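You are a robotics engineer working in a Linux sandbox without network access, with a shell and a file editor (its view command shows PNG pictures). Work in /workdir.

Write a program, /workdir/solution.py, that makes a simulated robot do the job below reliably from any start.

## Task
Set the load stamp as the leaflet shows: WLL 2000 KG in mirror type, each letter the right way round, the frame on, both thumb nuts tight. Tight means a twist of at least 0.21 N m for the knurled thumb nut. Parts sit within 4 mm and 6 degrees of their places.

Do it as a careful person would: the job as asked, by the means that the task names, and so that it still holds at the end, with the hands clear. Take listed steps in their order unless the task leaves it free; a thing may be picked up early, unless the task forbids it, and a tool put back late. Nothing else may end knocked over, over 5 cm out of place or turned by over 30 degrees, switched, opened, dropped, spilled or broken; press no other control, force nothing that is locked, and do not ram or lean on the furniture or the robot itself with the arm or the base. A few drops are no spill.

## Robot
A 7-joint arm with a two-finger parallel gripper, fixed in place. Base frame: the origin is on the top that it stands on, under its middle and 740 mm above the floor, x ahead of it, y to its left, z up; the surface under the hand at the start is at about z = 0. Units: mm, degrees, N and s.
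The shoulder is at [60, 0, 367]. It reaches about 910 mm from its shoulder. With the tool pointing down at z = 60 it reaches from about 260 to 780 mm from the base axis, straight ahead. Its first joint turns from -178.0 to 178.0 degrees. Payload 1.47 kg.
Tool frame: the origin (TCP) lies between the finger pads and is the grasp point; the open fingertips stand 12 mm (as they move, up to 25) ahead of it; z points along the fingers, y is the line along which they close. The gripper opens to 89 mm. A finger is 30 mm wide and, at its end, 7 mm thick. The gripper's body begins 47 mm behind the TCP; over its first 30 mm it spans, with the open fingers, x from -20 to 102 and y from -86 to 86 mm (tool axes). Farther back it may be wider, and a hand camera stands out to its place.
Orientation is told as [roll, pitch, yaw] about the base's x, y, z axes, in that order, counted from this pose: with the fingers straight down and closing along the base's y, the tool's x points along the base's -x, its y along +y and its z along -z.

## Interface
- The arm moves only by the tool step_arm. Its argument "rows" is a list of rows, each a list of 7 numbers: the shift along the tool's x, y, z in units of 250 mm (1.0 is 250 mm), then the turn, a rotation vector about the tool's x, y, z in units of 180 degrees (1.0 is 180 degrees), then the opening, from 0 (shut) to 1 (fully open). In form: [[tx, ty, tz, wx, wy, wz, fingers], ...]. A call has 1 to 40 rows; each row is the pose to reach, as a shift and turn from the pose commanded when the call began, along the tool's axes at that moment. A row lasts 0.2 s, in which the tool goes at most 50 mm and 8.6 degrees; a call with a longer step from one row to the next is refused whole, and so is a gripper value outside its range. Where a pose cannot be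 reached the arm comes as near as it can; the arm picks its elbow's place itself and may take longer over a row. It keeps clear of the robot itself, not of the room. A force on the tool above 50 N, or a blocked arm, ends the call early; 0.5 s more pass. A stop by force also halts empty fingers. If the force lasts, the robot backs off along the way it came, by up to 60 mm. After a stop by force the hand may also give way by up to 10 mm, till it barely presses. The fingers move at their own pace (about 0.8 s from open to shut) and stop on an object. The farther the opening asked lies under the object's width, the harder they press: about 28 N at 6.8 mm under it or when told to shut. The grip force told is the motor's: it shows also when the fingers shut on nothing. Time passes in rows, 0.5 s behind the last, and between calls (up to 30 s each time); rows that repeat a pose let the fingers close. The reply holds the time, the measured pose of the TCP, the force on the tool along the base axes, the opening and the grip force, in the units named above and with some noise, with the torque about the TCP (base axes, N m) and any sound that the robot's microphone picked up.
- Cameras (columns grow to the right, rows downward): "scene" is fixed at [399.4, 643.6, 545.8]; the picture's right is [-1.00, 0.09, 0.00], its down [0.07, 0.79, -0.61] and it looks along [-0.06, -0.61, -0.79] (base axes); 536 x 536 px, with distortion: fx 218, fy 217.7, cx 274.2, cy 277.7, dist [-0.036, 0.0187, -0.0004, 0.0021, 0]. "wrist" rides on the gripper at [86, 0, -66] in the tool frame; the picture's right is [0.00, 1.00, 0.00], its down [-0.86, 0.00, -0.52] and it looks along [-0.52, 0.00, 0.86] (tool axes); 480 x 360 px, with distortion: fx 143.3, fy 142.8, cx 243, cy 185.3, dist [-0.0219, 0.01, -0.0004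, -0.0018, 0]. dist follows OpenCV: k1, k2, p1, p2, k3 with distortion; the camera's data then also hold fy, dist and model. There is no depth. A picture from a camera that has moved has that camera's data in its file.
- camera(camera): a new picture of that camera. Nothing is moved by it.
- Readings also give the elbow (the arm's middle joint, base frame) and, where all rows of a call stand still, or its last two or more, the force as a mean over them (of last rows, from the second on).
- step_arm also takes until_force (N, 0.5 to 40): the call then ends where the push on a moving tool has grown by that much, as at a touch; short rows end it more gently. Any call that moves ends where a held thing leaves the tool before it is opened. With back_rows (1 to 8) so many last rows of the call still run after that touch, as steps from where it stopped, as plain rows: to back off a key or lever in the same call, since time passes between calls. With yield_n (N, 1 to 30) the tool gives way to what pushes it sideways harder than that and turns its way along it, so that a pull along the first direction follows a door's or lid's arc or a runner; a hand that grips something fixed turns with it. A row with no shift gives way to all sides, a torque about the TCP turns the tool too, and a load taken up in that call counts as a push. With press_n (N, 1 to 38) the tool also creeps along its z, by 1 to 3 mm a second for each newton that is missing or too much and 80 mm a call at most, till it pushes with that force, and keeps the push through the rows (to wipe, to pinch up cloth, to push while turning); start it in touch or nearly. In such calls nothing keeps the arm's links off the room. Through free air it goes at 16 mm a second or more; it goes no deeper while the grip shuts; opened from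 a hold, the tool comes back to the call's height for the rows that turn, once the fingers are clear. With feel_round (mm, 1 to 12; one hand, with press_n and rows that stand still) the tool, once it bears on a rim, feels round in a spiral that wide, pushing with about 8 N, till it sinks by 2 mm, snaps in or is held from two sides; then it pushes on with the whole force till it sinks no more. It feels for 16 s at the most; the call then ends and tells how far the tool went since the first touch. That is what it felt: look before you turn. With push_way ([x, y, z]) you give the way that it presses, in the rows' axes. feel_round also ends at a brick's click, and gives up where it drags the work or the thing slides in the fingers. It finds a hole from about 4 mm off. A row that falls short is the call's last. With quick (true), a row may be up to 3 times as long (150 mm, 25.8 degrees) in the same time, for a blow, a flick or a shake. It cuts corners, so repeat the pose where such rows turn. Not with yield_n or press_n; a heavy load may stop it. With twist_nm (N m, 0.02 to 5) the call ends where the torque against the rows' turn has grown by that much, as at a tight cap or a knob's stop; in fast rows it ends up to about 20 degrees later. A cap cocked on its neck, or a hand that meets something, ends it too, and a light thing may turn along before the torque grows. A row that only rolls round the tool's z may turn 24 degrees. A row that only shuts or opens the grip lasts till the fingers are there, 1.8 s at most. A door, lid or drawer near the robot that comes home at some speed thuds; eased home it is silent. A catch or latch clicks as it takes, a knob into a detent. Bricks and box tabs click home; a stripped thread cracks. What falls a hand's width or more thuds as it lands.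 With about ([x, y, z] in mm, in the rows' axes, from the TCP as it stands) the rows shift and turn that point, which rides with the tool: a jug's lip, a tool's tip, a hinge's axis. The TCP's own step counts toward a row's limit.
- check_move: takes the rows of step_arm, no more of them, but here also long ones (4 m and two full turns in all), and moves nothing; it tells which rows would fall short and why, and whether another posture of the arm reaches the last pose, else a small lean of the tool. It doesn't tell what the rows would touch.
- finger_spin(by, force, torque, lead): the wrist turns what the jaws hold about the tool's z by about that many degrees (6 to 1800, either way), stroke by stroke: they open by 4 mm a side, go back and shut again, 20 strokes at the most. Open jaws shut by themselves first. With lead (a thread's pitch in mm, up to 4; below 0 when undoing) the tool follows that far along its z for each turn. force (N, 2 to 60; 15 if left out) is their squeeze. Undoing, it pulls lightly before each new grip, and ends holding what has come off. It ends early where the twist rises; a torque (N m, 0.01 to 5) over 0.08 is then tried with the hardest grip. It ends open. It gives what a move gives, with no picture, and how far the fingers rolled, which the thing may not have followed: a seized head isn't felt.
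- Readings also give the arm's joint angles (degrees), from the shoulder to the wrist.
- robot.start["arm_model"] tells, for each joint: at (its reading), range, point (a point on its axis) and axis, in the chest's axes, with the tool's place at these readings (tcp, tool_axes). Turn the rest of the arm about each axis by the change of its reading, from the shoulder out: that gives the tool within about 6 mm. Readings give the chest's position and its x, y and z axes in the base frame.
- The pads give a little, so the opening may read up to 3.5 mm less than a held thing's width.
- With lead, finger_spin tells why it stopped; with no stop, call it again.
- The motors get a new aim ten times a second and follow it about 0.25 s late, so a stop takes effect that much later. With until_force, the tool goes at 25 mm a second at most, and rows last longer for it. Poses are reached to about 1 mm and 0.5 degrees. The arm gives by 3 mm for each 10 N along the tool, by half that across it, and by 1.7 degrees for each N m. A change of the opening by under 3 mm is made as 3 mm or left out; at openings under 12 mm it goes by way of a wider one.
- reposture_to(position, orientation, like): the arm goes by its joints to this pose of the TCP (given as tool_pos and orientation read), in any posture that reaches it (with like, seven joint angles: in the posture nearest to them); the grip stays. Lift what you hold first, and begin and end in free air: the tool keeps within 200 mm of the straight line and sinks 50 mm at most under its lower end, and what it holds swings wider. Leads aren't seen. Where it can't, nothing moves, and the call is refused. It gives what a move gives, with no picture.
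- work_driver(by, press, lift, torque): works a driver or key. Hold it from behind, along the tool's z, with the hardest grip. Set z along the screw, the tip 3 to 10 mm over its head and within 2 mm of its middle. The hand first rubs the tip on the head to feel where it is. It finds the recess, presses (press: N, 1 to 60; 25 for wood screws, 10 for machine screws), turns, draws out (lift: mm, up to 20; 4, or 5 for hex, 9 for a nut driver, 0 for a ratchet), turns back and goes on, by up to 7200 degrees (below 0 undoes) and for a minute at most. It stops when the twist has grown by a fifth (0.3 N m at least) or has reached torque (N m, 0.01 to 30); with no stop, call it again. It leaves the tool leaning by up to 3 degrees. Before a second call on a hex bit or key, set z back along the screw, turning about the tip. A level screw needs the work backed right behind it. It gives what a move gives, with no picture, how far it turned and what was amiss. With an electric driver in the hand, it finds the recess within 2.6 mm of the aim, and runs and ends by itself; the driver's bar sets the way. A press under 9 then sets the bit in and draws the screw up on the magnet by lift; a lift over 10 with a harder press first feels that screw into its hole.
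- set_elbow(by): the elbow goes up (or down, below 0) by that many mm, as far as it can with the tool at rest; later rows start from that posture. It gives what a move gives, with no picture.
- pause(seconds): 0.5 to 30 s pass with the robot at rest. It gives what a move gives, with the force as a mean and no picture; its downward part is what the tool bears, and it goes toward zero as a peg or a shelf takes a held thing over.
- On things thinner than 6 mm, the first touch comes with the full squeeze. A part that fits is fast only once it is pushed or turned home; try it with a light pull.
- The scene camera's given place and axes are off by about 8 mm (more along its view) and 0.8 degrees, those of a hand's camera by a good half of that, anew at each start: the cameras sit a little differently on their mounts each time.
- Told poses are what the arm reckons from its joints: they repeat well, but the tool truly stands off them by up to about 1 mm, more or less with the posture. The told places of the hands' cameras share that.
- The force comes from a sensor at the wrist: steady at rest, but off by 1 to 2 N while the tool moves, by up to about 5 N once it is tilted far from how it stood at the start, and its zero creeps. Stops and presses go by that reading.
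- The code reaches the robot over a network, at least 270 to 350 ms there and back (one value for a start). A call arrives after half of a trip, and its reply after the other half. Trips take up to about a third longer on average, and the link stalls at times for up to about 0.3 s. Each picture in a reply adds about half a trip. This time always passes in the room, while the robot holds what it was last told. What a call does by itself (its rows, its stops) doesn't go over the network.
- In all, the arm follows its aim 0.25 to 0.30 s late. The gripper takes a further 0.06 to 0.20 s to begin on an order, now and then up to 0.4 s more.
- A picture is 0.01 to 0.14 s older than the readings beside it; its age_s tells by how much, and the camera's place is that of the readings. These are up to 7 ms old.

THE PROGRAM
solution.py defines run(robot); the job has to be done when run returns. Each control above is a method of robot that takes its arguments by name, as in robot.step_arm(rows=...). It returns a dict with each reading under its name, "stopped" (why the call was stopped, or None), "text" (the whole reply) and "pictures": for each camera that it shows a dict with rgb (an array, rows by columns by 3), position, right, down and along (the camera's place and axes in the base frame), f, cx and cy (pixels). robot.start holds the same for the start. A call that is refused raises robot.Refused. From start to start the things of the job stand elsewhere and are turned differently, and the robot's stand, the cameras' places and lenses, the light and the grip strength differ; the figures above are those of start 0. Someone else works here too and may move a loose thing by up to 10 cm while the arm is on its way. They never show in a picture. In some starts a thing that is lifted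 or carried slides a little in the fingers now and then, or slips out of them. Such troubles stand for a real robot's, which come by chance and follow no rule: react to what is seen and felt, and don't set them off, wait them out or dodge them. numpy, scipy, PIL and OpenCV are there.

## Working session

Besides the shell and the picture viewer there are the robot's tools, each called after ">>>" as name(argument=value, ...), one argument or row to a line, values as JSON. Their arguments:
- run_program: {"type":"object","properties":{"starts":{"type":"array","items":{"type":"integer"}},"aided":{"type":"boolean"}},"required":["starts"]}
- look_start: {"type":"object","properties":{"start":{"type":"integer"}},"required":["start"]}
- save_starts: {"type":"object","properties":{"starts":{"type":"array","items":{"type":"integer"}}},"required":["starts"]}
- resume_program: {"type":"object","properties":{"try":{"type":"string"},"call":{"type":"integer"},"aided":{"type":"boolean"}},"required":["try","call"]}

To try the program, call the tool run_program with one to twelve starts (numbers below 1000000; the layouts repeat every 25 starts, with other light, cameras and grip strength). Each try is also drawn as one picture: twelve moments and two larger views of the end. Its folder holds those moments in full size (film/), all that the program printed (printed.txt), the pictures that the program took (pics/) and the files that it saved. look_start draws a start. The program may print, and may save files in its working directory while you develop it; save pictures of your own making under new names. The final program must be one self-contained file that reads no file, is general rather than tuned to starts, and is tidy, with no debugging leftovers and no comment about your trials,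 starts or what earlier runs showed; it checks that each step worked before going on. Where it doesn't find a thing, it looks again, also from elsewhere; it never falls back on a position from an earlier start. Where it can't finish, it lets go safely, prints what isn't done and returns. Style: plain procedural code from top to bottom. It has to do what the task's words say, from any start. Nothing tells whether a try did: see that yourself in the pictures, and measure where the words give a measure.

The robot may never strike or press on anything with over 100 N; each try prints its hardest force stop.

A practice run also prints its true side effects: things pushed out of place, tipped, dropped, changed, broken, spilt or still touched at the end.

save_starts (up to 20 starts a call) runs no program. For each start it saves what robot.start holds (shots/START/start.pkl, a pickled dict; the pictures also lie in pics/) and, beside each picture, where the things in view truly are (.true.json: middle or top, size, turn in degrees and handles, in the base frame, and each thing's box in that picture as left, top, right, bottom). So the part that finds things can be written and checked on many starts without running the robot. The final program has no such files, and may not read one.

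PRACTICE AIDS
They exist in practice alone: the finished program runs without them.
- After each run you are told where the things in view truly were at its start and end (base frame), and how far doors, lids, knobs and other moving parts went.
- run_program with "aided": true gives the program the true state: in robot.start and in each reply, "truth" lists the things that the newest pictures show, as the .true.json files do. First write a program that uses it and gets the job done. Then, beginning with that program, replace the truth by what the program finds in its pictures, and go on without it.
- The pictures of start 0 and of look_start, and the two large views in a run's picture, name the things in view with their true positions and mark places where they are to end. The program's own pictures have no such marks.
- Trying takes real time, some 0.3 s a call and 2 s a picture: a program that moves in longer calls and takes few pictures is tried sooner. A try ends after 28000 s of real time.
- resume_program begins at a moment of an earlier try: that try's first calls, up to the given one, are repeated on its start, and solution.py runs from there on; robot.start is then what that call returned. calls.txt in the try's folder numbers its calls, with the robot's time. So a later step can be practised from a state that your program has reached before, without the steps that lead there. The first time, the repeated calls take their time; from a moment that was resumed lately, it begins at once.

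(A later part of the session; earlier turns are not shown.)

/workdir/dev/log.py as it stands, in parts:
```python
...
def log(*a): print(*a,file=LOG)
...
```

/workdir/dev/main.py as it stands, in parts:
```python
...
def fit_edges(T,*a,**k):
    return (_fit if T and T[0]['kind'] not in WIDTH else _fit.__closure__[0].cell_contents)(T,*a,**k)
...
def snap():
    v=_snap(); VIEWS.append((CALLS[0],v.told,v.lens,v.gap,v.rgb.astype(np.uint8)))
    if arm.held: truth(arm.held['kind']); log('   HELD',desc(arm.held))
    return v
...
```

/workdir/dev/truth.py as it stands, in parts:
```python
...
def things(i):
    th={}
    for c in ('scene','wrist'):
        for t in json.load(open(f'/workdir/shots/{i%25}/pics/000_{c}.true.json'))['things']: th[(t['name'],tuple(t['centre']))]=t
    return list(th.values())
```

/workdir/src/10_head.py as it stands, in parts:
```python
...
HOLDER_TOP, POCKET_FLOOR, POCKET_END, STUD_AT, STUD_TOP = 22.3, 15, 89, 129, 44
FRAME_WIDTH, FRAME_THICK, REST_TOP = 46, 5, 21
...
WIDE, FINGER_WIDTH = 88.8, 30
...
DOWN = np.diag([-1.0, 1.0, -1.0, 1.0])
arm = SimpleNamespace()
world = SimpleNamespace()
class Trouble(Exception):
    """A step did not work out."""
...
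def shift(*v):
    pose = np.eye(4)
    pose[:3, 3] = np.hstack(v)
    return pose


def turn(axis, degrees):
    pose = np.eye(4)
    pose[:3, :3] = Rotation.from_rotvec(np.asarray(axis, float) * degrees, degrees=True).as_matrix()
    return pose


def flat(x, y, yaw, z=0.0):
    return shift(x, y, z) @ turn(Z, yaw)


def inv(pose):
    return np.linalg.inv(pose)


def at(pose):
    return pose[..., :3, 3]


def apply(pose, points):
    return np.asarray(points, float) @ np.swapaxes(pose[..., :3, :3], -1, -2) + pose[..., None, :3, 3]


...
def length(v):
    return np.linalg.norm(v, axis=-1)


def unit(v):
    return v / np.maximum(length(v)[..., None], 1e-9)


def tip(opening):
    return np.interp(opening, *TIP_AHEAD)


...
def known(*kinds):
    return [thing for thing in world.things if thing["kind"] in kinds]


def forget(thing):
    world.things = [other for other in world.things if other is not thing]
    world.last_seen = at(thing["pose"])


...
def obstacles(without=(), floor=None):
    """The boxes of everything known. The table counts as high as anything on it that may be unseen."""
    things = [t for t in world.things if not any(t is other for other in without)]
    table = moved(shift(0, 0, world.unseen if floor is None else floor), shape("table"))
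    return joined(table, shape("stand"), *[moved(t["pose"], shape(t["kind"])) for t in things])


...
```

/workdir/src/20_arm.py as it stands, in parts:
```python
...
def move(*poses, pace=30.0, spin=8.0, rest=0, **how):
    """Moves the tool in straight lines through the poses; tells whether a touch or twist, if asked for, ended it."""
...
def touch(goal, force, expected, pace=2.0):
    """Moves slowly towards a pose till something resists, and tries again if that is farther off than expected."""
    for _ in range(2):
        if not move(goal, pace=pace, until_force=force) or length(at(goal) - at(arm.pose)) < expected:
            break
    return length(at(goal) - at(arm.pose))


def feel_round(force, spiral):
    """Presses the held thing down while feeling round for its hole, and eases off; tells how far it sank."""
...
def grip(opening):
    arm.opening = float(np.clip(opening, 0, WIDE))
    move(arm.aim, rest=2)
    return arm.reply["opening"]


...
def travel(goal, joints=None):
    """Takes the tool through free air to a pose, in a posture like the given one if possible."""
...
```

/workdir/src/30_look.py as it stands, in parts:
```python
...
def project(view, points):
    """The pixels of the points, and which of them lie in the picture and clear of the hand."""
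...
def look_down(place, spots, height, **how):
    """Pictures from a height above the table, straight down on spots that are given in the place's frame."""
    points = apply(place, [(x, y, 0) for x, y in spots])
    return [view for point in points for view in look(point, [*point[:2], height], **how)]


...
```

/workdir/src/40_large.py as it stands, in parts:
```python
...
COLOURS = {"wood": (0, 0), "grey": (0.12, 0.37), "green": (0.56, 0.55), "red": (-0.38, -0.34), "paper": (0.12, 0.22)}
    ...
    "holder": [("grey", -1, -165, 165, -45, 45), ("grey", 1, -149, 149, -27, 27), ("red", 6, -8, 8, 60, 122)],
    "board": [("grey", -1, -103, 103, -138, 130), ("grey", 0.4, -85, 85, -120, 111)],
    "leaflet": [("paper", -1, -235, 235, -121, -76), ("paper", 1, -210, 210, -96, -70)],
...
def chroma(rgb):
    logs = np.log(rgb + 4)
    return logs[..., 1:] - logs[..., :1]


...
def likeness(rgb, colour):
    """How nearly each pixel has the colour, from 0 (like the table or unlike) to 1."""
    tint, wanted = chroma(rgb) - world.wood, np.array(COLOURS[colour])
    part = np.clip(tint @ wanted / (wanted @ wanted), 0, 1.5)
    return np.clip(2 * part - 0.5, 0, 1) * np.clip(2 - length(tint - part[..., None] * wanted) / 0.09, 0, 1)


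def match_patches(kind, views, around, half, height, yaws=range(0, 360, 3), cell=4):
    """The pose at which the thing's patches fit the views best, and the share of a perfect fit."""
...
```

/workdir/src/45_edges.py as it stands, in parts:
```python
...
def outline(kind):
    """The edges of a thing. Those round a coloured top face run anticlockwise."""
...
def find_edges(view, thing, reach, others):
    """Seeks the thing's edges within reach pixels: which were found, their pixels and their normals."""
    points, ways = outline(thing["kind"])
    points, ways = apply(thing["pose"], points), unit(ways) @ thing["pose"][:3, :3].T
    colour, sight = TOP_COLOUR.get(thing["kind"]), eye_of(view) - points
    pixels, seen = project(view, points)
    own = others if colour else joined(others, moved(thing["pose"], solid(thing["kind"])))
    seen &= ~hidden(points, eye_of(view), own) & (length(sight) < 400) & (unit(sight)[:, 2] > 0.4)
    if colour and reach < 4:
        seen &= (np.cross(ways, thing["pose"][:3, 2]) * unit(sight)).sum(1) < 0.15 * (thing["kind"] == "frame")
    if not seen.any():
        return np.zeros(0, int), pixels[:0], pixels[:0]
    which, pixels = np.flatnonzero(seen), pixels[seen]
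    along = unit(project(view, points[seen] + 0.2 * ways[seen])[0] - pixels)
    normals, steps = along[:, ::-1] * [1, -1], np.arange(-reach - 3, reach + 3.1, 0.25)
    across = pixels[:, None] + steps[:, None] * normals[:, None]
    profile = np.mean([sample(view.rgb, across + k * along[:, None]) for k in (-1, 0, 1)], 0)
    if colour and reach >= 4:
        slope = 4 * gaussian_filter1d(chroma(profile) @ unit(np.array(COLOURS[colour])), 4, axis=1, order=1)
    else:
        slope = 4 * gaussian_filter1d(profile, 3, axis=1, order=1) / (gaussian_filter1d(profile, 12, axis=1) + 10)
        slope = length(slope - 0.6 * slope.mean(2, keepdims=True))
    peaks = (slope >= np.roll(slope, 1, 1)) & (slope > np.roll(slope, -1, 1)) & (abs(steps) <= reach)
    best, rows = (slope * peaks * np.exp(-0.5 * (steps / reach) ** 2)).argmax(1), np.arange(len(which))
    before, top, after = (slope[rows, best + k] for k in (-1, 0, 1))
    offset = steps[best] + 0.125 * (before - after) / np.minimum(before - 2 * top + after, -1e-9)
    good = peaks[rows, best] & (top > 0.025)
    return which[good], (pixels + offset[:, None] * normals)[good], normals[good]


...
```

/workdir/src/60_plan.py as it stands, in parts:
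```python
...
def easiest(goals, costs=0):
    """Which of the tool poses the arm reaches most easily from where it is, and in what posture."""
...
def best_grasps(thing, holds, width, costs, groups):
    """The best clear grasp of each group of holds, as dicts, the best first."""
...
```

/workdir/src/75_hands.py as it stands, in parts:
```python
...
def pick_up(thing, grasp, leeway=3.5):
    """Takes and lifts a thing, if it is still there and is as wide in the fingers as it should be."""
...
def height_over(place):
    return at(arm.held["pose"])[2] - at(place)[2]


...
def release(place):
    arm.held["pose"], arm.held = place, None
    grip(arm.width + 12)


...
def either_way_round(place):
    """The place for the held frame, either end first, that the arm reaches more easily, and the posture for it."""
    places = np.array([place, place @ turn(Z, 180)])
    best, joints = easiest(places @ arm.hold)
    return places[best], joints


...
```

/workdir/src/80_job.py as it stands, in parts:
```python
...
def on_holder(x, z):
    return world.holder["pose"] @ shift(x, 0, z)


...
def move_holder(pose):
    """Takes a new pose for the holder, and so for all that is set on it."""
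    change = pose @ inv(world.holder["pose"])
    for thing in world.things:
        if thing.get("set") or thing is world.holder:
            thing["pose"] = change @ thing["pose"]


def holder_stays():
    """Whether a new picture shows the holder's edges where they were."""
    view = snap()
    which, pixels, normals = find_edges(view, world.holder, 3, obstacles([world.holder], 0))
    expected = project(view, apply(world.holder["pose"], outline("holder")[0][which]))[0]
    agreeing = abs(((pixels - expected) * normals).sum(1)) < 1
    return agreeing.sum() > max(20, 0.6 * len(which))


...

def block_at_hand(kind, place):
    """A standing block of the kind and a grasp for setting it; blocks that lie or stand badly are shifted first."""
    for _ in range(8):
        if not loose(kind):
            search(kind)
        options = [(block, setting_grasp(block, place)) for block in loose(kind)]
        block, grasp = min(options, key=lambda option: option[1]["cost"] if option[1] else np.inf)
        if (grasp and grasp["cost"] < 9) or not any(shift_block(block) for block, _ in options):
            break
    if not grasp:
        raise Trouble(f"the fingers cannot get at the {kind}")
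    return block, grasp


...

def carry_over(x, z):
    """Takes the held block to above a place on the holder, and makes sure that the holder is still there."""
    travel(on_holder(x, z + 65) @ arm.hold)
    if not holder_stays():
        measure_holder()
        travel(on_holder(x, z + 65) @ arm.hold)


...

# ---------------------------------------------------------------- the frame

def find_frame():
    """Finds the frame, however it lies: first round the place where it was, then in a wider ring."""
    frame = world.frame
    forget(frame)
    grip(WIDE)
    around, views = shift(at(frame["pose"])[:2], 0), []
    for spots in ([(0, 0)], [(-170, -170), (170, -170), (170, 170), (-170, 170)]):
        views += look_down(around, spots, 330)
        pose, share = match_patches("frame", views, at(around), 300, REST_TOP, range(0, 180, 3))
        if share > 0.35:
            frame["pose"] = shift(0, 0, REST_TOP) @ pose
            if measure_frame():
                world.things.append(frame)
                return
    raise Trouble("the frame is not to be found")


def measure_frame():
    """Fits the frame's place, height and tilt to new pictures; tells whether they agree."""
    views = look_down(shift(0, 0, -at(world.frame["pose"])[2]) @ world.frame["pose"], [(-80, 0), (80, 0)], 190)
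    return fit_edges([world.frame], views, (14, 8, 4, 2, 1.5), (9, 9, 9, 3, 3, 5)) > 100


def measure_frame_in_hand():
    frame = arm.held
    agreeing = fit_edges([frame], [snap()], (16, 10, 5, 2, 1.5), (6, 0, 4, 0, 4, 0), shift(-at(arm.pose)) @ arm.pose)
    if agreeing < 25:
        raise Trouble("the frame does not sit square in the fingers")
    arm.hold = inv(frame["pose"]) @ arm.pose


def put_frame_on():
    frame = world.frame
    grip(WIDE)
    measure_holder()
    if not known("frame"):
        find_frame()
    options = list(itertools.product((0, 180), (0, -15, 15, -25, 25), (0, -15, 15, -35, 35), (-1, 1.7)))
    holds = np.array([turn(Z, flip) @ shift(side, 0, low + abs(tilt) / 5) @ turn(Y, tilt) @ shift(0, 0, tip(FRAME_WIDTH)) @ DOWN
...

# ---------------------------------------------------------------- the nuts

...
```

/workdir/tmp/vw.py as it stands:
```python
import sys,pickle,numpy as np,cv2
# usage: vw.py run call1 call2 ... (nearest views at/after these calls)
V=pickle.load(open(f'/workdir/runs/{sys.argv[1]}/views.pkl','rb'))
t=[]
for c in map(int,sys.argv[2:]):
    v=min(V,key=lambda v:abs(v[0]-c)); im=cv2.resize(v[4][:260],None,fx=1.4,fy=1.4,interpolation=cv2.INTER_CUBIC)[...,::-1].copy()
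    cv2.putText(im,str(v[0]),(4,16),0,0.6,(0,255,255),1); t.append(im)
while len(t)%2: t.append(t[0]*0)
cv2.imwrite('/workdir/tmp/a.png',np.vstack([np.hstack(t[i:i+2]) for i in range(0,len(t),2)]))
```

```bash
cd /workdir; sed 's/: the force on the tool.*//' runs/018_start8/log.txt | cut -c1-200 | head -50; python3 tmp/vw.py 018_start8 $(grep "snap<" runs/018_start8/log.txt | head -6 | tail -4 | cut -d' ' -f1)
```

```text
CHECKPOINT 9 call 0
STEP the frame
1 t959 move<grip<put_frame_on 3  uvz [-73.8  -0.6 111.1] rpy [-0.   0.1  0.1] F [-0.4  0.2 -0.3] T [-0.03 -0.08  0.  ] op 88.8 | 
2 t961 try_travel<look<look_down reposture_to  uvz [ -5.6 -21.6 122.5] rpy [  0.1   0.1 -14. ] F [-0.4  0.4 -0.5] T [-0.08 -0.06  0.  ] op 88.8 | 
3 snap<snap<look camera {'camera': 'wrist'}
4 t964 try_travel<look<look_down reposture_to  uvz [173.6  23.7 122.8] rpy [ 0.2 -0.1 15.9] F [-0.2  0.6 -0.4] T [-0.1  -0.03  0.  ] op 88.8 | 
5 snap<snap<look camera {'camera': 'wrist'}
  ## fit_edges 196 2v [437.2  -30.86   0.  ] -136.11 0.1s
6 t966 move<grip<pick_up 3  uvz [171.2  24.8 122.8] rpy [ 0.2 -0.2 16.1] F [-0.2  0.5 -0.4] T [-0.09 -0.04  0.  ] op 60.9 | 
7 t969 try_travel<travel<pick_up reposture_to  uvz [  59.9 -170.4  119.6] rpy [  0.1 -15.  -11.6] F [-0.4  0.6 -0.8] T [-0.11 -0.07 -0.03] op 60.9 | 
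8 snap<snap<is_there camera {'camera': 'wrist'}
  ## fit_edges 173 1v frame uvz[  73.9 -173.    21. ] yaw168 lean0 s0 0.0s
  ## is_there frame uvz[  73.9 -173.    21. ] yaw168 lean0 s0 True 0.0s
9 t972 move<pick_up<put_frame_on 2 {'until_force': 8} uvz [  60.1 -169.7   75.1] rpy [ -0.  -15.  -11.6] F [-0.2  0.3 -0.6] T [-0.08 -0.05  0.  ] op 60.9 | 
10 t974 move<touch<g 6 {'until_force': 6} uvz [  68.4 -171.2   45.6] rpy [ -0.  -15.  -11.6] F [ 0.1  0.1 -0.9] T [-0.03 -0.02  0.  ] op 60.9 | 
  ## touch 0.7 0.0s
11 t976 move<grip<pick_up 3  uvz [  68.4 -171.1   45.8] rpy [  0.  -14.9 -11.6] F [ 0.   0.3 -0.6] T [-0.03 -0.02  0.01] op 45.9 | 
12 t977 move<pick_up<put_frame_on 3  uvz [  68.4 -172.1  106.3] rpy [  0.1 -14.8 -11.4] F [-0.4  0.5 -3.1] T [0.03 0.   0.06] op 45.9 | 
13 t979 try_travel<travel<put_frame_on reposture_to  uvz [-5.9  0.8 96.9] rpy [  0.2 -15.   -0.3] F [-0.4  0.6 -1.9] T [-0.08 -0.08 -0.03] op 45.9 | 
14 t980 move<put_frame_on<insist 2  uvz [-5.7 -0.9 79.7] rpy [  0.1 -15.2   0.2] F [ 1.3  0.7 -1.6] T [-0.07 -0.16  0.01] op 45.9 | 
15 snap<snap<measure_frame_in_hand camera {'camera': 'wrist'}
   TRUE frame [-0.5 -0.8 56. ] yaw 0 tilt 6 [39.0, 74.0] {}
   HELD frame uvz[ 0.5 -0.8 54.9] yaw-180 lean0 s0
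  ## fit_edges 67 1v frame uvz[-1.2 -0.8 52.5] yaw-180 lean7 s0 0.1s
16 t982 move<put_frame_on<insist 2  uvz [-8.2 -1.1 74.4] rpy [ -0.1 -22.1   0.2] F [-0.3  0.6 -2.4] T [-0.09 -0.09 -0.03] op 45.9 | 
17 t984 move<touch<g 13 {'until_force': 3} uvz [-8.4 -0.6 68.7] rpy [ -0.  -22.    0.1] F [-0.1  0.5 -1.2] T [ 0.    0.   -0.03] op 45.9 | stopped in row 5
18 t985 move<touch<g 10 {'until_force': 3} uvz [-8.4 -0.5 68.7] rpy [ -0.  -22.    0.1] F [ 0.2  0.4 -0.5] T [-0.03 -0.03 -0.06] op 45.9 | stopped in row 2
  ## touch 19.9 0.0s
  ## height_over 19.9 0.0s
19 t992 move<feel_round<g 11 {'press_n': 8, 'feel_round': 2, 'push_way': [0.374606593415912, -2.7755575615628914e-17, 0.9271838545667874]} uvz [-8.5  0.4 49.9] rpy [ -0.2 -24.4   0.2] F [ 0.7 -0.3  3.
20 t993 move<feel_round<g 2  uvz [-8.5  0.4 53. ] rpy [ -0.2 -24.4   0.2] F [-0.4  0.4 -2.4] T [-0.06 -0.14 -0.03] op 45.9 | 
  ## feel_round 18.800000000000004 0.0s
  ## height_over 4.5 0.0s
  ## height_over 4.5 0.0s
21 t994 move<touch<g 3 {'until_force': 8} uvz [-8.8  0.4 49.9] rpy [ -0.1 -24.4   0.1] F [ 0.8 -0.8  1.8] T [-0.01 -0.09 -0.05] op 45.9 | 
  ## touch 1.5 0.0s
22 t997 move<grip<release 3  uvz [-8.8  0.4 49.9] rpy [ -0.2 -24.4   0.2] F [-0.   0.3 -1.1] T [-0.07 -0.07 -0.03] op 58.5 | 
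23 t998 move<put_frame_on<insist 3  uvz [ -8.7   0.4 118.4] rpy [ -0.1 -24.3   0.2] F [-0.2  0.6 -1.1] T [-0.1  -0.09 -0.04] op 58.5 | 
24 t1000 move<grip<put_frame_on 3  uvz [ -8.8   0.4 118.2] rpy [ -0.2 -24.4   0.2] F [-0.   0.3 -1.4] T [-0.03 -0.09 -0.01] op 88.8 | 
25 t1002 try_travel<look<look_down reposture_to  uvz [163.   24.6 122.3] rpy [ 0.1  0.1 16.1] F [-0.6  0.1 -0.2] T [-0.03 -0.08  0.  ] op 88.8 | 
26 snap<snap<look camera {'camera': 'wrist'}
27 t1005 try_travel<look<look_down reposture_to  uvz [  3.   24.1 122.5] rpy [ 0.   0.1 16. ] F [-0.1  0.4 -0.3] T [-0.06 -0.02  0.  ] op 88.8 | 
28 snap<snap<look camera {'camera': 'wrist'}
  ## fit_edges 139 2v frame uvz[-8.1  0.2 44.1] yaw-180 lean7 s0 0.1s
PRINT Trying again: the frame is not seated.
29 t1006 move<let_go<insist 1  uvz [  3.5  24.1 122.5] rpy [ 0.   0.1 16. ] F [-0.1  0.2 -0.2] T [-0.04 -0.01  0.01] op 88.8 | 
30 t1008 move<grip<put_frame_on 3  uvz [  3.5  24.1 122.5] rpy [ 0.   0.1 16. ] F [-0.1  0.2 -0.2] T [-0.02  0.01  0.  ] op 88.8 | 
31 t1009 try_travel<look<look_down reposture_to  uvz [ -6.7  23.9 122.1] rpy [ 0.   0.1 16. ] F [-0.   0.4 -0.6] T [-0.06 -0.01  0.  ] op 88.8 | 
32 snap<snap<look camera {'camera': 'wrist'}
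33 t1011 try_travel<look<look_down reposture_to  uvz [173.   23.8 122.6] rpy [ 0.1  0.2 16. ] F [-0.1  0.3 -0.1] T [-0.04 -0.01  0.01] op 88.8 | 
```

View /workdir/tmp/a.png

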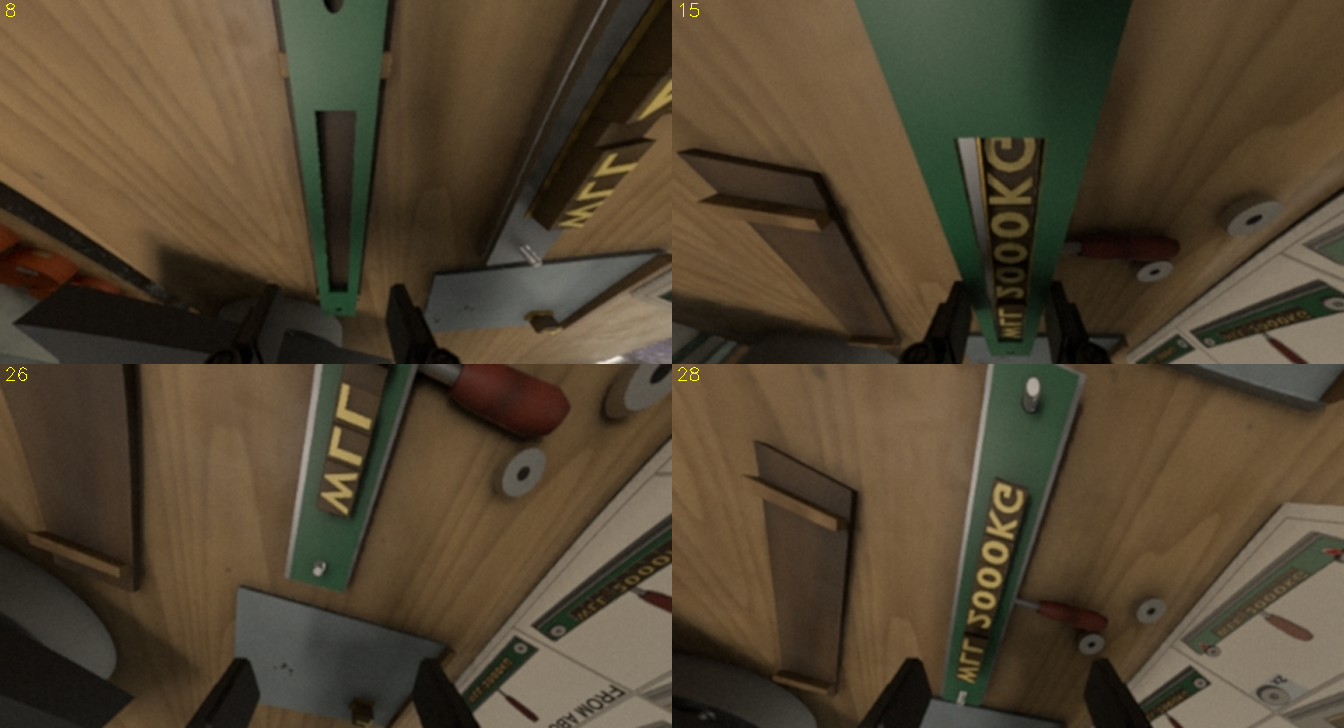

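```bash
cd /workdir; python3 - <<'E'
def sub(f,a,b,n=1):
    s=open(f).read(); assert s.count(a)>=1,(f,a); open(f,'w').write(s.replace(a,b) if n==0 else s.replace(a,b,n))
f='src/45_edges.py'
sub(f,"""        slope = 4 * gaussian_filter1d(chroma(profile) @ unit(np.array(COLOURS[colour])), 4, axis=1, order=1)
""","""        cue = likeness(profile, colour) if colour == "green" else chroma(profile) @ unit(np.array(COLOURS[colour]))
        slope = 4 * gaussian_filter1d(cue, 4, axis=1, order=1)
""")
f='src/80_job.py'
s=open(f).read()
i=s.index("def holder_stays"); j=s.index("def block_at_hand")
s=s[:i]+'''def holder_face():
    """What shows the holder's place: its own top, or the frame once that covers it."""
    return world.frame if world.frame.get("set") else world.holder


def holder_stays():
    """Whether a new picture shows the holder where it was."""
    view, face = snap(), holder_face()
    which, pixels, normals = find_edges(view, face, 3, obstacles([face], 0))
    expected = project(view, apply(face["pose"], outline(face["kind"])[0][which]))[0]
    agreeing = abs(((pixels - expected) * normals).sum(1)) < 1.3
    return agreeing.sum() > max(15, 0.6 * len(which))


def measure_holder():
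    """Looks at the holder from both ends, after seeking it from higher up if it is not where it was."""
    face = holder_face()
    for _ in range(3):
        before, views = face["pose"], look_down(world.holder["pose"], [(-90, 0), (90, 0)], 190)
        agreeing = fit_edges([face], views, (8, 4, 2, 1.5), (3, 3, 0, 0, 0, 2))
        change, face["pose"] = face["pose"] @ inv(before), before
        if agreeing > 110:
            return move_holder(change @ world.holder["pose"])
        views = look_down(world.holder["pose"], [(-120, 0), (120, 0)], 330)
        found, share = match_patches("stamp" if face is world.frame else "holder", views, at(before), 200, HOLDER_TOP)
        move_holder(found if share > 0.4 else world.holder["pose"])
    raise Trouble("the holder is not to be seen")


'''+s[j:]
i=s.index("# ---------------------------------------------------------------- the frame"); j=s.index("# ---------------------------------------------------------------- the nuts")
s=s[:i]+'''# ---------------------------------------------------------------- the frame

def find_frame():
    """Finds the frame, however it lies: first round the place where it was, then in a wider ring."""
    frame, views = world.frame, []
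    around = shift(at(frame["pose"])[:2], 0)
    for spots in ([(0, 0)], [(-170, -170), (170, -170), (170, 170), (-170, 170)]):
        views += look_down(around, spots, 330)
        pose, share = match_patches("frame", views, at(around), 300, REST_TOP, range(0, 180, 3))
        if share > 0.35:
            frame["pose"] = shift(0, 0, REST_TOP) @ pose
            close = look_down(pose, [(-110, 0), (0, 0), (110, 0)], 200)
            if fit_edges([frame], close, (14, 10, 6, 4, 2, 1.5), (9, 9, 9, 3, 3, 5)) > 130:
                world.things.append(frame)
                return
    raise Trouble("the frame is not to be found")


def frame_offset(pose):
    """How far the farther of the frame's holes is from its seat on a stud."""
    holes = apply(inv(on_holder(0, HOLDER_TOP)) @ pose, [(STUD_AT, 0, 0), (-STUD_AT, 0, 0)])
    return length(abs(holes) - STUD_AT * X).max()


def frame_is_seated():
    """Whether new pictures show the frame lying flat on the holder, over the studs."""
    seated = {"kind": "frame", "pose": on_holder(0, HOLDER_TOP)}
    forget(world.frame)
    grip(WIDE)
    views = look_down(world.holder["pose"], [(-110, 0), (0, 0), (110, 0)], 200)
    if fit_edges([seated], views, (4, 2, 1.5), (2, 2, 2, 1, 1, 1)) < 150 or frame_offset(seated["pose"]) > 3:
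        return False
    world.frame.update(pose=on_holder(0, HOLDER_TOP), set=True)
    world.things.append(world.frame)
    return True


def press_frame_down():
    """Presses on both ends of the frame with the shut fingers, between the window and the stud."""
    grip(0)
    for x in (108, -108):
        goals = on_holder(x, HOLDER_TOP + FRAME_THICK + tip(0)) @ np.array([turn(Z, 90), turn(Z, -90)]) @ DOWN
        best, joints = easiest(goals)
        travel(shift(0, 0, 60) @ goals[best], joints)
        touch(shift(0, 0, -4) @ goals[best], 10, 5)
        move(shift(0, 0, 60) @ goals[best])


def measure_frame_in_hand():
    frame = arm.held
    agreeing = fit_edges([frame], [snap()], (20, 14, 9, 5, 2, 1.5), (6, 0, 4, 0, 5, 0), shift(-at(arm.pose)) @ arm.pose)
    if agreeing < 25:
        raise Trouble("the frame does not sit square in the fingers")
    arm.hold = inv(frame["pose"]) @ arm.pose


def take_frame():
    options = list(itertools.product((0, 180), (0, -15, 15, -25, 25), (0, -15, 15, -35, 35), (-1, 1.7)))
    holds = np.array([turn(Z, flip) @ shift(side, 0, low + abs(tilt) / 5) @ turn(Y, tilt) @ shift(0, 0, tip(FRAME_WIDTH)) @ DOWN
                      for flip, tilt, side, low in options])
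    costs = np.array([abs(tilt) / 6 + abs(side) / 10 + low for _, tilt, side, low in options])
    grasps = best_grasps(world.frame, holds, FRAME_WIDTH, costs, np.arange(len(holds)) // 10)
    if not grasps:
        raise Trouble("the fingers cannot get at the frame")
    pick_up(world.frame, grasps[0])


def lower_frame():
    """Lowers the held frame over the studs and the line, and lets it go once it is down."""
    seat, joints = either_way_round(on_holder(0, HOLDER_TOP))
    travel(shift(0, 0, 60) @ seat @ arm.hold, joints)
    measure_frame_in_hand()
    for along, yaw in ((0, 0), (0, 0.4), (0, -0.4), (1.5, 0), (-1.5, 0), (0, 0.9), (0, -0.9)):
        aimed = seat @ flat(along, 0, yaw)
        move(shift(0, 0, 34) @ aimed @ arm.hold, rest=1, until_force=15)
        measure_frame_in_hand()
        move(shift(0, 0, 26) @ aimed @ arm.hold, rest=1, until_force=6)
        touch(aimed @ arm.hold, 4, 25)
        for _ in range(2):
            if height_over(seat) > 6.5:
                feel_round(8, 2)
        if height_over(seat) <= 6.5:
            touch(shift(0, 0, -height_over(seat) - 1) @ arm.aim, 5, 9)
            release(seat)
            return move(shift(0, 0, 70) @ arm.aim)
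    raise Trouble("the frame does not go onto the studs")


def put_frame_on():
    grip(WIDE)
    if not known("frame"):
        find_frame()
    if frame_offset(world.frame["pose"]) > 60:
        measure_holder()
    take_frame()
    lower_frame()
    if not frame_is_seated():
        press_frame_down()
        if not frame_is_seated():
            raise Trouble("the frame is not seated")


'''+s[j:]
s=s.replace('''def carry_over(x, z):
    """Takes the held block to above a place on the holder, and makes sure that the holder is still there."""
    travel(on_holder(x, z + 65) @ arm.hold)
    if not holder_stays():
        measure_holder()
        travel(on_holder(x, z + 65) @ arm.hold)''','''def carry_over(x, z, yaw=0):
    """Takes the held thing to above a place on the holder, and makes sure that the holder is still there."""
    travel(on_holder(x, z + 65) @ turn(Z, yaw) @ arm.hold)
    if not holder_stays():
        measure_holder()
        travel(on_holder(x, z + 65) @ turn(Z, yaw) @ arm.hold)''')
open(f,'w').write(s)
sub('src/40_large.py','''    "board": [("grey"''','''    "stamp": [("green", -1, -165, 165, -40, 40), ("green", 1.5, -146, 146, -23, 23), ("green", -1, -90, 90, -12, 12),
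              ("red", 6, -8, 8, 60, 122)],
    "board": [("grey"''')
E
./build.sh dev/log.py dev/main.py; cat tmp/m4.py | head -30
```

```text
1715 solution.py
exec(open('dev/off.py').read())
for i in DATA:
    V,T=big(i); W=world.things
    fit_edges(W[:2],[v for v in V if v.tag=='cal'],(14,10,6,4,2),calibrate=True)
    fit_edges(W[:2],[v for v in V if v.tag in('cal','ras')],(2,1.5),calibrate=True)
    fit_edges(W[3:],[v for v in V if v.tag=='ras'],(8,4,2))
    W.append(dict(kind='rest',pose=shift(0,0,-21)@W[1]['pose']))
    pickle.dump(dict(mount=world.mount,things=W,wood=world.wood),open(f'tmp/cal{i}.pkl','wb'))
```

>>> resume_program(
  try="016_start8",
  call=495,
  aided=true,
)

```text
start 8: the program ran to its end; ended at 2069 s after 657 calls; force stops 0; side effects: none; picture: runs/019_start8/film.png
truly, at the start (base frame, mm): letter w block middle [174.0, -364.0, 15.0], turned -142.0 degrees; letter l block middle [558.0, 126.0, 24.0], turned 81.0 degrees; letter l block middle [347.0, -314.0, 24.0], turned 119.0 degrees; blank block middle [811.0, 173.0, 11.0], turned 86.0 degrees; figure two block middle [668.0, 338.0, 15.0], turned -74.0 degrees; zero block middle [74.0, -259.0, 15.0], turned 6.0 degrees; zero block middle [711.0, 83.0, 24.0], turned 14.0 degrees; zero block middle [468.0, -228.0, 15.0], turned 166.0 degrees; kilogram block middle [332.0, -196.0, 24.0], turned -22.0 degrees; clamp frame middle [264.0, 43.0, 24.0], turned -148.0 degrees; knurled thumb nut middle [571.0, -130.0, 7.0], turned 97.0 degrees; knurled thumb nut middle [504.0, -140.0, 7.0], turned -152.0 degrees; leaflet middle [597.0, -302.0, 133.0], turned -137.0 degrees; type holder middle [471.0, -66.0, 22.0], turned -136.0 degrees; letter t block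 middle [285.0, -315.0, 24.0], turned -144.0 degrees; type board middle [278.0, -247.0, 11.0], turned -138.0 degrees
truly, at the end (base frame, mm): letter w block middle [383.0, -84.0, 30.0], turned -136.0 degrees; letter l block middle [398.0, -69.0, 30.0], turned -136.0 degrees; letter l block middle [409.0, -58.0, 30.0], turned -136.0 degrees; blank block middle [419.0, -48.0, 26.0], turned 44.0 degrees; figure two block middle [430.0, -38.0, 30.0], turned -136.0 degrees; zero block middle [470.0, 1.0, 30.0], turned 44.0 degrees; zero block middle [443.0, -25.0, 30.0], turned 44.0 degrees; zero block middle [457.0, -12.0, 30.0], turned 44.0 degrees; kilogram block middle [489.0, 19.0, 30.0], turned -136.0 degrees; clamp frame middle [437.0, -32.0, 26.0], turned -136.0 degrees; knurled thumb nut middle [461.0, 219.0, 20.0], turned 96.0 degrees; knurled thumb nut middle [460.0, 219.0, 7.0], turned 177.0 degrees; frame rest middle [264.0, 43.0, 11.0], turned -148.0 degrees; type holder middle [471.0, -66.0, 22.0], turned -136.0 degrees; type board middle [663.0, 108.0, 11.0], turned -133.0 degrees; figure four block middle [676.0, 41.0, 24.0], turned -126.0 degrees
Trying again: the nut does not go onto the stud.
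Trying again: the nut does not go onto the stud.
Trying again: the nut is not where it was.
Trying again: no nut is to be found.
Trying again: the nut is not where it was.
Trying again: the nut is not where it was.
Trying again: no nut is to be found.
Trying again: the nut is not where it was.
Traceback (most recent call last):
  File "solution.py", line 1711, in run
    checkpoint(k); log('STEP',name); insist(*step)
                                     ~~~~~~^^^^^^^
  File "solution.py", line 1616, in insist
    raise reason
  File "solution.py", line 1611, in insist
    return step(*arguments)
  File "solution.py", line 1560, in put_nut_on
    pick_up(nut, grasps[0])
    ~~~~~~~^^^^^^^^^^^^^^^^
  File "solution.py", line 1207, in pick_up
    confirm(thing)
    ~~~~~~~^^^^^^^
  File "solution.py", line 1194, in confirm
    raise Trouble(f"the {thing['kind']} is not where it was")
<run_path>.Trouble: the nut is not where it was
```

```bash
cd /workdir; cat > tmp/lg.sh <<'E'
#!/bin/bash
# lg.sh run from-pattern lines
sed -n "/$2/,\$p" /workdir/runs/$1/log.txt | grep -v "snap<\|height_over" | sed "s/: the force on the tool.*//; s/, 'push_way[^}]*//; s/reposture_to//; s/try_travel<//; s/'until_force'/uf/; s/  */ /g; s/\[ /[/g" | cut -c1-${4:-210} | head -${3:-40}
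E
chmod +x tmp/lg.sh; tmp/lg.sh 019_start8 "STEP the frame" 95
```

```text
STEP the frame
1 t959 move<grip<put_frame_on 3 uvz [-73.9 -0.5 110.8] rpy [-0. 0.1 0.1] F [-0.4 0.2 -0.3] T [-0.03 -0.08 0. ] op 88.8 | 
2 t961 look<look_down uvz [-5.1 -21.6 122.8] rpy [0.1 0.2 -14.1] F [-0.1 0.3 -0.8] T [-0.06 -0.02 0. ] op 88.8 | 
4 t964 look<look_down uvz [173.6 23.3 122.9] rpy [0.1 -0.2 16. ] F [-0.4 0.1 -0.2] T [-0.02 -0.04 0. ] op 88.8 | 
 ## fit_edges 196 2v [437.27 -31.03 0. ] -136.16 0.1s
6 t966 move<grip<pick_up 3 uvz [171. 24.3 122.8] rpy [0. -0.2 16.3] F [-0.3 0.3 -0.2] T [-0.04 -0.06 0. ] op 60.9 | 
7 t968 travel<pick_up uvz [60.1 -170.6 120. ] rpy [0. -15. -11.5] F [0.1 0.7 -0.6] T [-0.13 0.01 -0.03] op 60.9 | 
 ## fit_edges 167 1v frame uvz[73.9 -173. 21. ] yaw168 lean0 s0 0.0s
 ## is_there frame uvz[73.9 -173. 21. ] yaw168 lean0 s0 True 0.0s
9 t972 move<pick_up<take_frame 2 {uf: 8} uvz [60.7 -169.5 74.9] rpy [0. -15. -11.5] F [-0.4 0.3 -1. ] T [-0.05 -0.1 -0.01] op 60.9 | 
10 t974 move<touch<g 7 {uf: 6} uvz [68.1 -171.7 45.1] rpy [0. -15. -11.5] F [0.1 0.2 -0.9] T [-0.05 -0.04 0. ] op 60.9 | 
 ## touch 0.7 0.0s
11 t976 move<grip<pick_up 3 uvz [68.4 -171.8 45.4] rpy [0. -15. -11.5] F [-0.1 0.3 -0.6] T [-0.08 -0.04 -0.02] op 45.9 | 
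12 t977 move<pick_up<take_frame 3 uvz [68.6 -171.2 105.3] rpy [0. -14.7 -11.5] F [-0.4 0.5 -3.2] T [0.01 0.09 0.03] op 45.9 | 
13 t979 travel<lower_frame uvz [-6.8 0.5 107.2] rpy [0.1 -15.3 -0.1] F [-0.3 0.3 -2.1] T [-0.05 -0.06 -0.02] op 45.9 | 
 TRUE frame [-0.5 0.5 84. ] yaw 0 tilt 6 [66.0, 102.0] {}
 HELD frame uvz[-0.5 0.5 82.4] yaw180 lean0 s0
 ## fit_edges 77 1v frame uvz[-1.2 0.5 79.8] yaw180 lean7 s0 0.1s
15 t982 move<lower_frame<put_frame_on 2 {uf: 15} uvz [-8.4 -0.2 82.9] rpy [0.2 -22.3 0.3] F [-0.2 0.5 -2.2] T [-0.07 -0.09 -0.03] op 45.9 | 
 TRUE frame [0.2 -0.2 61. ] yaw 0 tilt 1 [56.0, 66.0] {}
 HELD frame uvz[0.4 -0. 56.4] yaw-180 lean0 s0
 ## fit_edges 47 1v frame uvz[-0.1 -0. 56.7] yaw-180 lean0 s0 0.0s
17 t984 move<lower_frame<put_frame_on 2 {uf: 6} uvz [-8.2 -0.7 74.4] rpy [0.2 -22.3 0.3] F [-0.3 0.3 -2.4] T [-0.05 -0.09 -0.02] op 45.9 | 
18 t986 move<touch<g 13 {uf: 4} uvz [-8.2 -0.3 67.6] rpy [0.3 -22. 0.3] F [-0.5 0.3 -2.5] T [-0.05 -0.11 -0.01] op 45.9 | stopped in row 6
 ## touch 19.1 0.0s
19 t1004 move<feel_round<g 11 {'press_n': 8, 'feel_round': 2} uvz [-8.8 -0.2 49.8] rpy [0. -22.1 0.6] F [0.3 1.1 5.2] T [0.01 -0.09 -0.26] op 45.9 | the tool went since the first touch: [0.7, 0.3, 0.0]
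20 t1006 move<feel_round<g 2 uvz [-7.5 0.1 50.8] rpy [-0. -22.1 0.1] F [-1.5 0.9 -2.9] T [-0.13 -0.12 -0.06] op 45.9 | 
 ## feel_round 17.799999999999997 0.0s
21 t1007 move<touch<g 2 {uf: 5} uvz [-7.7 -0. 49.9] rpy [-0.1 -22.1 0.1] F [-0.1 0.3 -1.1] T [-0.13 -0.08 -0.03] op 45.9 | stopped in row 2
 ## touch 2.3 0.0s
22 t1009 move<grip<release 3 uvz [-7.8 0.1 49.8] rpy [-0.1 -22.1 0.1] F [-0.2 0.3 -1.2] T [-0.08 -0.09 -0.03] op 58.5 | 
23 t1010 move<lower_frame<put_frame_on 3 uvz [-7.4 0.1 119.9] rpy [-0.1 -22. 0.1] F [-0.4 0.1 -1.2] T [-0.03 -0.13 -0.01] op 58.5 | 
24 t1012 move<grip<frame_is_seated 3 uvz [-7.4 -0. 119.7] rpy [-0.1 -22.1 0.1] F [-0.3 0.2 -1.2] T [-0.05 -0.1 -0.02] op 88.8 | 
25 t1014 look<look_down uvz [-26.1 -20.6 132.6] rpy [-0.1 0. -13.9] F [-0.1 0.4 -0.5] T [-0.06 -0.02 0.01] op 88.8 | 
27 t1017 look<look_down uvz [83.2 -20.3 132.4] rpy [-0.1 -0.1 -13.8] F [-0.1 0.3 -0.6] T [-0.04 -0.01 0. ] op 88.8 | 
29 t1019 look<look_down uvz [192.5 25. 132.6] rpy [-0. 0.3 16.2] F [0.1 0.3 -0.4] T [-0.04 0.01 0. ] op 88.8 | 
 ## fit_edges 279 3v frame uvz[0.4 0.1 20.8] yaw-0 lean2 s0 0.1s
31 t1021 move<grip<run 3 uvz [192.2 24.9 132.5] rpy [-0. 0.3 16.2] F [-0. 0.2 -0.3] T [-0.04 0.02 0. ] op 88.8 | 
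 TRUE W [75.8 0.6 30. ] yaw 0 tilt 0 [15.0, 46.0] {}
 TRUE L [54.6 0.2 30. ] yaw 0 tilt 0 [15.0, 46.0] {}
 TRUE L [39.1 -0.1 30. ] yaw 0 tilt 0 [15.0, 46.0] {}
 TRUE 2 [10.1 -0. 30. ] yaw 0 tilt 0 [15.0, 46.0] {}
 TRUE 0 [-8.3 -0.4 30. ] yaw -180 tilt 0 [15.0, 46.0] {}
 TRUE KG [-72. -0.3 30. ] yaw 0 tilt 0 [15.0, 46.0] {}
 TRUE frame [0.2 -0.2 26. ] yaw 0 tilt 0 [23.0, 28.0] {}
 TRUE nut [-27.9 164. 7. ] yaw -127 tilt 0 [0.0, 13.0] {}
 TRUE nut [27.3 124.8 7. ] yaw -16 tilt 0 [0.0, 13.0] {}
 TRUE board [264.5 45.5 11. ] yaw -2 tilt 0 [0.0, 21.0] {}
 TRUE T [306.5 99.4 24. ] yaw -8 tilt 0 [9.0, 40.0] {}
 TRUE holder [-0.1 48.6 22. ] yaw 0 tilt 0 [0.0, 44.0] {}
 TRUE rest [73.7 -173.4 11. ] yaw -12 tilt 0 [0.0, 21.0] {}
 TRUE leaflet [72.5 306.1 133. ] yaw -1 tilt 0 [0.0, 265.0] {}
 TRUE 4 [-222.1 113.4 24. ] yaw 10 tilt 0 [9.0, 40.0] {}
CHECKPOINT 10 call 32
STEP the first nut
33 t1025 move<grip<pick_up 3 uvz [193.2 24.7 132.4] rpy [0. 0.3 16.1] F [-0. 0.2 -0.3] T [-0.06 -0.02 0. ] op 43.2 | 
34 t1027 travel<pick_up uvz [27.8 125. 103. ] rpy [-0.1 -0.1 16.2] F [-0.2 0.2 -0.4] T [-0.04 -0.01 0.01] op 43.2 | 
 ## fit_edges 43 1v nut uvz[27.1 125.1 0. ] yaw136 lean0 s129 0.0s
 ## is_there nut uvz[27.1 125.1 0. ] yaw136 lean0 s129 True 0.0s
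36 t1031 move<pick_up<put_nut_on 2 {uf: 8} uvz [26.6 125.4 58.4] rpy [0.2 0.2 16.2] F [-0.1 0.5 -0.3] T [-0.08 -0. 0. ] op 43.2 | 
37 t1033 move<touch<g 6 {uf: 6} uvz [26.5 125.8 28.4] rpy [0.2 0.2 16.2] F [-0.2 0.1 -0.2] T [-0.02 -0.04 0. ] op 43.2 | 
 ## touch 1.0 0.0s
38 t1035 move<grip<pick_up 3 uvz [26.6 125.7 28.5] rpy [0.2 0.2 16.2] F [-0.3 0.1 -0.2] T [0. -0.04 0. ] op 27.9 | 
39 t1037 move<pick_up<put_nut_on 3 uvz [26.8 125.4 88.4] rpy [0.1 0.2 16.2] F [-0.2 0.2 -0.7] T [-0.04 -0.03 0.01] op 27.9 | 
40 t1039 travel<put_nut_on uvz [129.1 0.1 113.2] rpy [0. 0.2 -59.9] F [-0.3 0.6 -1. ] T [-0.09 -0.05 0.02] op 27.9 | 
41 t1041 move<lower_onto<put_nut_on 1 {uf: 6} uvz [129.2 -0.1 83.5] rpy [0. 0.1 -59.8] F [-0.2 0.6 -1.2] T [-0.09 -0.02 0. ] op 27.9 | 
42 t1044 move<touch<g 14 {uf: 3} uvz [128.7 0.1 65.9] rpy [0. 0.2 -59.8] F [-0.5 0.1 -0.3] T [-0.04 -0.07 0.02] op 27.9 | stopped in row 11
 ## touch 8.6 0.0s
43 t1050 move<feel_round<g 11 {'press_n': 6, 'feel_round': 4} uvz [128.3 0.1 64. ] rpy [0.5 0.1 -60.6] F [-0.6 -0.2 4.7] T [-0.08 -0.04 0.01] op 27.9 | the tool went since the first touch: [0.2, 0.9, 0.0] / sto
44 t1051 move<feel_round<g 2 uvz [128. -0.2 66.6] rpy [0.5 0.1 -60.6] F [-0.1 0.5 -0.9] T [-0.08 -0. 0.01] op 27.9 | 
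 ## feel_round 1.9000000000000057 0.0s
PRINT Trying again: the nut does not go onto the stud.
45 t1052 move<grip<let_go 3 uvz [128.1 -0.1 66.6] rpy [0.5 0.1 -60.6] F [-0.1 0.5 -0.9] T [-0.11 0. 0.01] op 27.9 | 
46 t1054 move<let_go<insist 6 uvz [128.2 -0.7 117.8] rpy [0.5 0.1 -60.6] F [-0.1 0.4 -0.6] T [-0.07 -0.02 0. ] op 27.9 | 
47 t1057 travel<put_down uvz [-190.5 -166.1 88.3] rpy [-0.1 0. -13.7] F [0.1 0. -0.8] T [-0.01 0.03 0.01] op 27.9 | 
48 t1059 move<lower_onto<put_down 2 {uf: 6} uvz [-189.7 -164.4 47.9] rpy [-0.1 0. -13.8] F [-0.1 0.4 -0.6] T [-0.06 -0.01 0.01] op 27.9 | 
49 t1062 move<touch<g 13 {uf: 3} uvz [-189.4 -164.5 28.6] rpy [-0.1 0. -13.8] F [-0.3 0.3 0.2] T [-0.06 -0.04 0.01] op 27.9 | stopped in row 12
 ## touch 6.7 0.0s
50 t1064 move<grip<release 3 uvz [-189.4 -164.5 28.6] rpy [-0.1 0. -13.8] F [-0.2 0.4 -0.1] T [-0.08 -0.02 0.01] op 39.9 | 
51 t1066 move<put_down<let_go 4 uvz [-190.2 -164.4 103.7] rpy [-0.1 0. -13.8] F [-0.2 0.7 -0.3] T [-0.12 -0.02 0. ] op 39.9 | 
52 t1067 move<let_go<insist 1 uvz [-189.5 -164.8 119.5] rpy [-0.1 -0.1 -13.8] F [0.1 0.4 -0.5] T [-0.08 -0. 0.01] op 39.9 | 
53 t1068 move<grip<pick_up 3 uvz [-189.9 -164.5 120. ] rpy [-0.1 0. -13.8] F [0.1 0.5 -0.3] T [-0.08 0.01 0.01] op 42.9 | 
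54 t1071 travel<pick_up uvz [-29.1 162.5 103.1] rpy [0.1 0. -23.5] F [0.1 0.4 -0.4] T [-0.06 -0. 0.01] op 42.9 | 
 ## fit_edges 46 1v nut uvz[-27.8 163.6 0. ] yaw136 lean0 s137 0.0s
 ## is_there nut uvz[-27.8 163.6 0. ] yaw136 lean0 s137 True 0.0s
56 t1075 move<pick_up<put_nut_on 2 {uf: 8} uvz [-26.4 164.5 57.9] rpy [0. 0. -24.] F [-0.2 0.5 -0.2] T [-0.08 -0.03 -0.01] op 42.9 | 
57 t1077 move<touch<g 6 {uf: 6} uvz [-27.4 163.5 28.3] rpy [0. 0. -24.] F [-0.1 0.4 -0.3] T [-0.08 -0.02 0.01] op 42.9 | 
 ## touch 0.5 0.0s
58 t1079 move<grip<pick_up 3 uvz [-27.5 163.5 28.1] rpy [0. 0. -24.] F [-0.1 0.3 -0.1] T [-0.06 -0.02 0.01] op 27.3 | 
59 t1081 move<pick_up<put_nut_on 3 uvz [-27.6 163.5 87.8] rpy [0. 0. -24.] F [-0.1 0.6 -0.7] T [-0.1 -0.02 -0.01] op 27.3 | 
60 t1083 travel<put_nut_on uvz [129. -0.4 113.4] rpy [0. 0.2 -69.7] F [-0.1 0.6 -0.9] T [-0.12 -0.02 0.01] op 27.3 | 
61 t1085 move<lower_onto<put_nut_on 2 {uf: 6} uvz [129.1 0.2 82.9] rpy [0. 0. -70.2] F [-0.4 0.2 -0.7] T [-0.06 -0.07 0.01] op 27.3 | 
62 t1087 move<touch<g 13 {uf: 3} uvz [129.1 0.6 71.7] rpy [0. -0.1 -70.2] F [0.3 0.3 -0.7] T [-0.09 0.03 0.01] op 27.3 | stopped in row 8
 ## touch 14.4 0.0s
63 t1094 move<feel_round<g 11 {'press_n': 6, 'feel_round': 4} uvz [128.7 -0.1 63.6] rpy [0.1 0.2 -70.6] F [-0.2 -0.6 4.4] T [-0.06 0.01 0.01] op 27.3 | the tool went since the first touch: [-0.1, 0.1, -0.1] / s
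```

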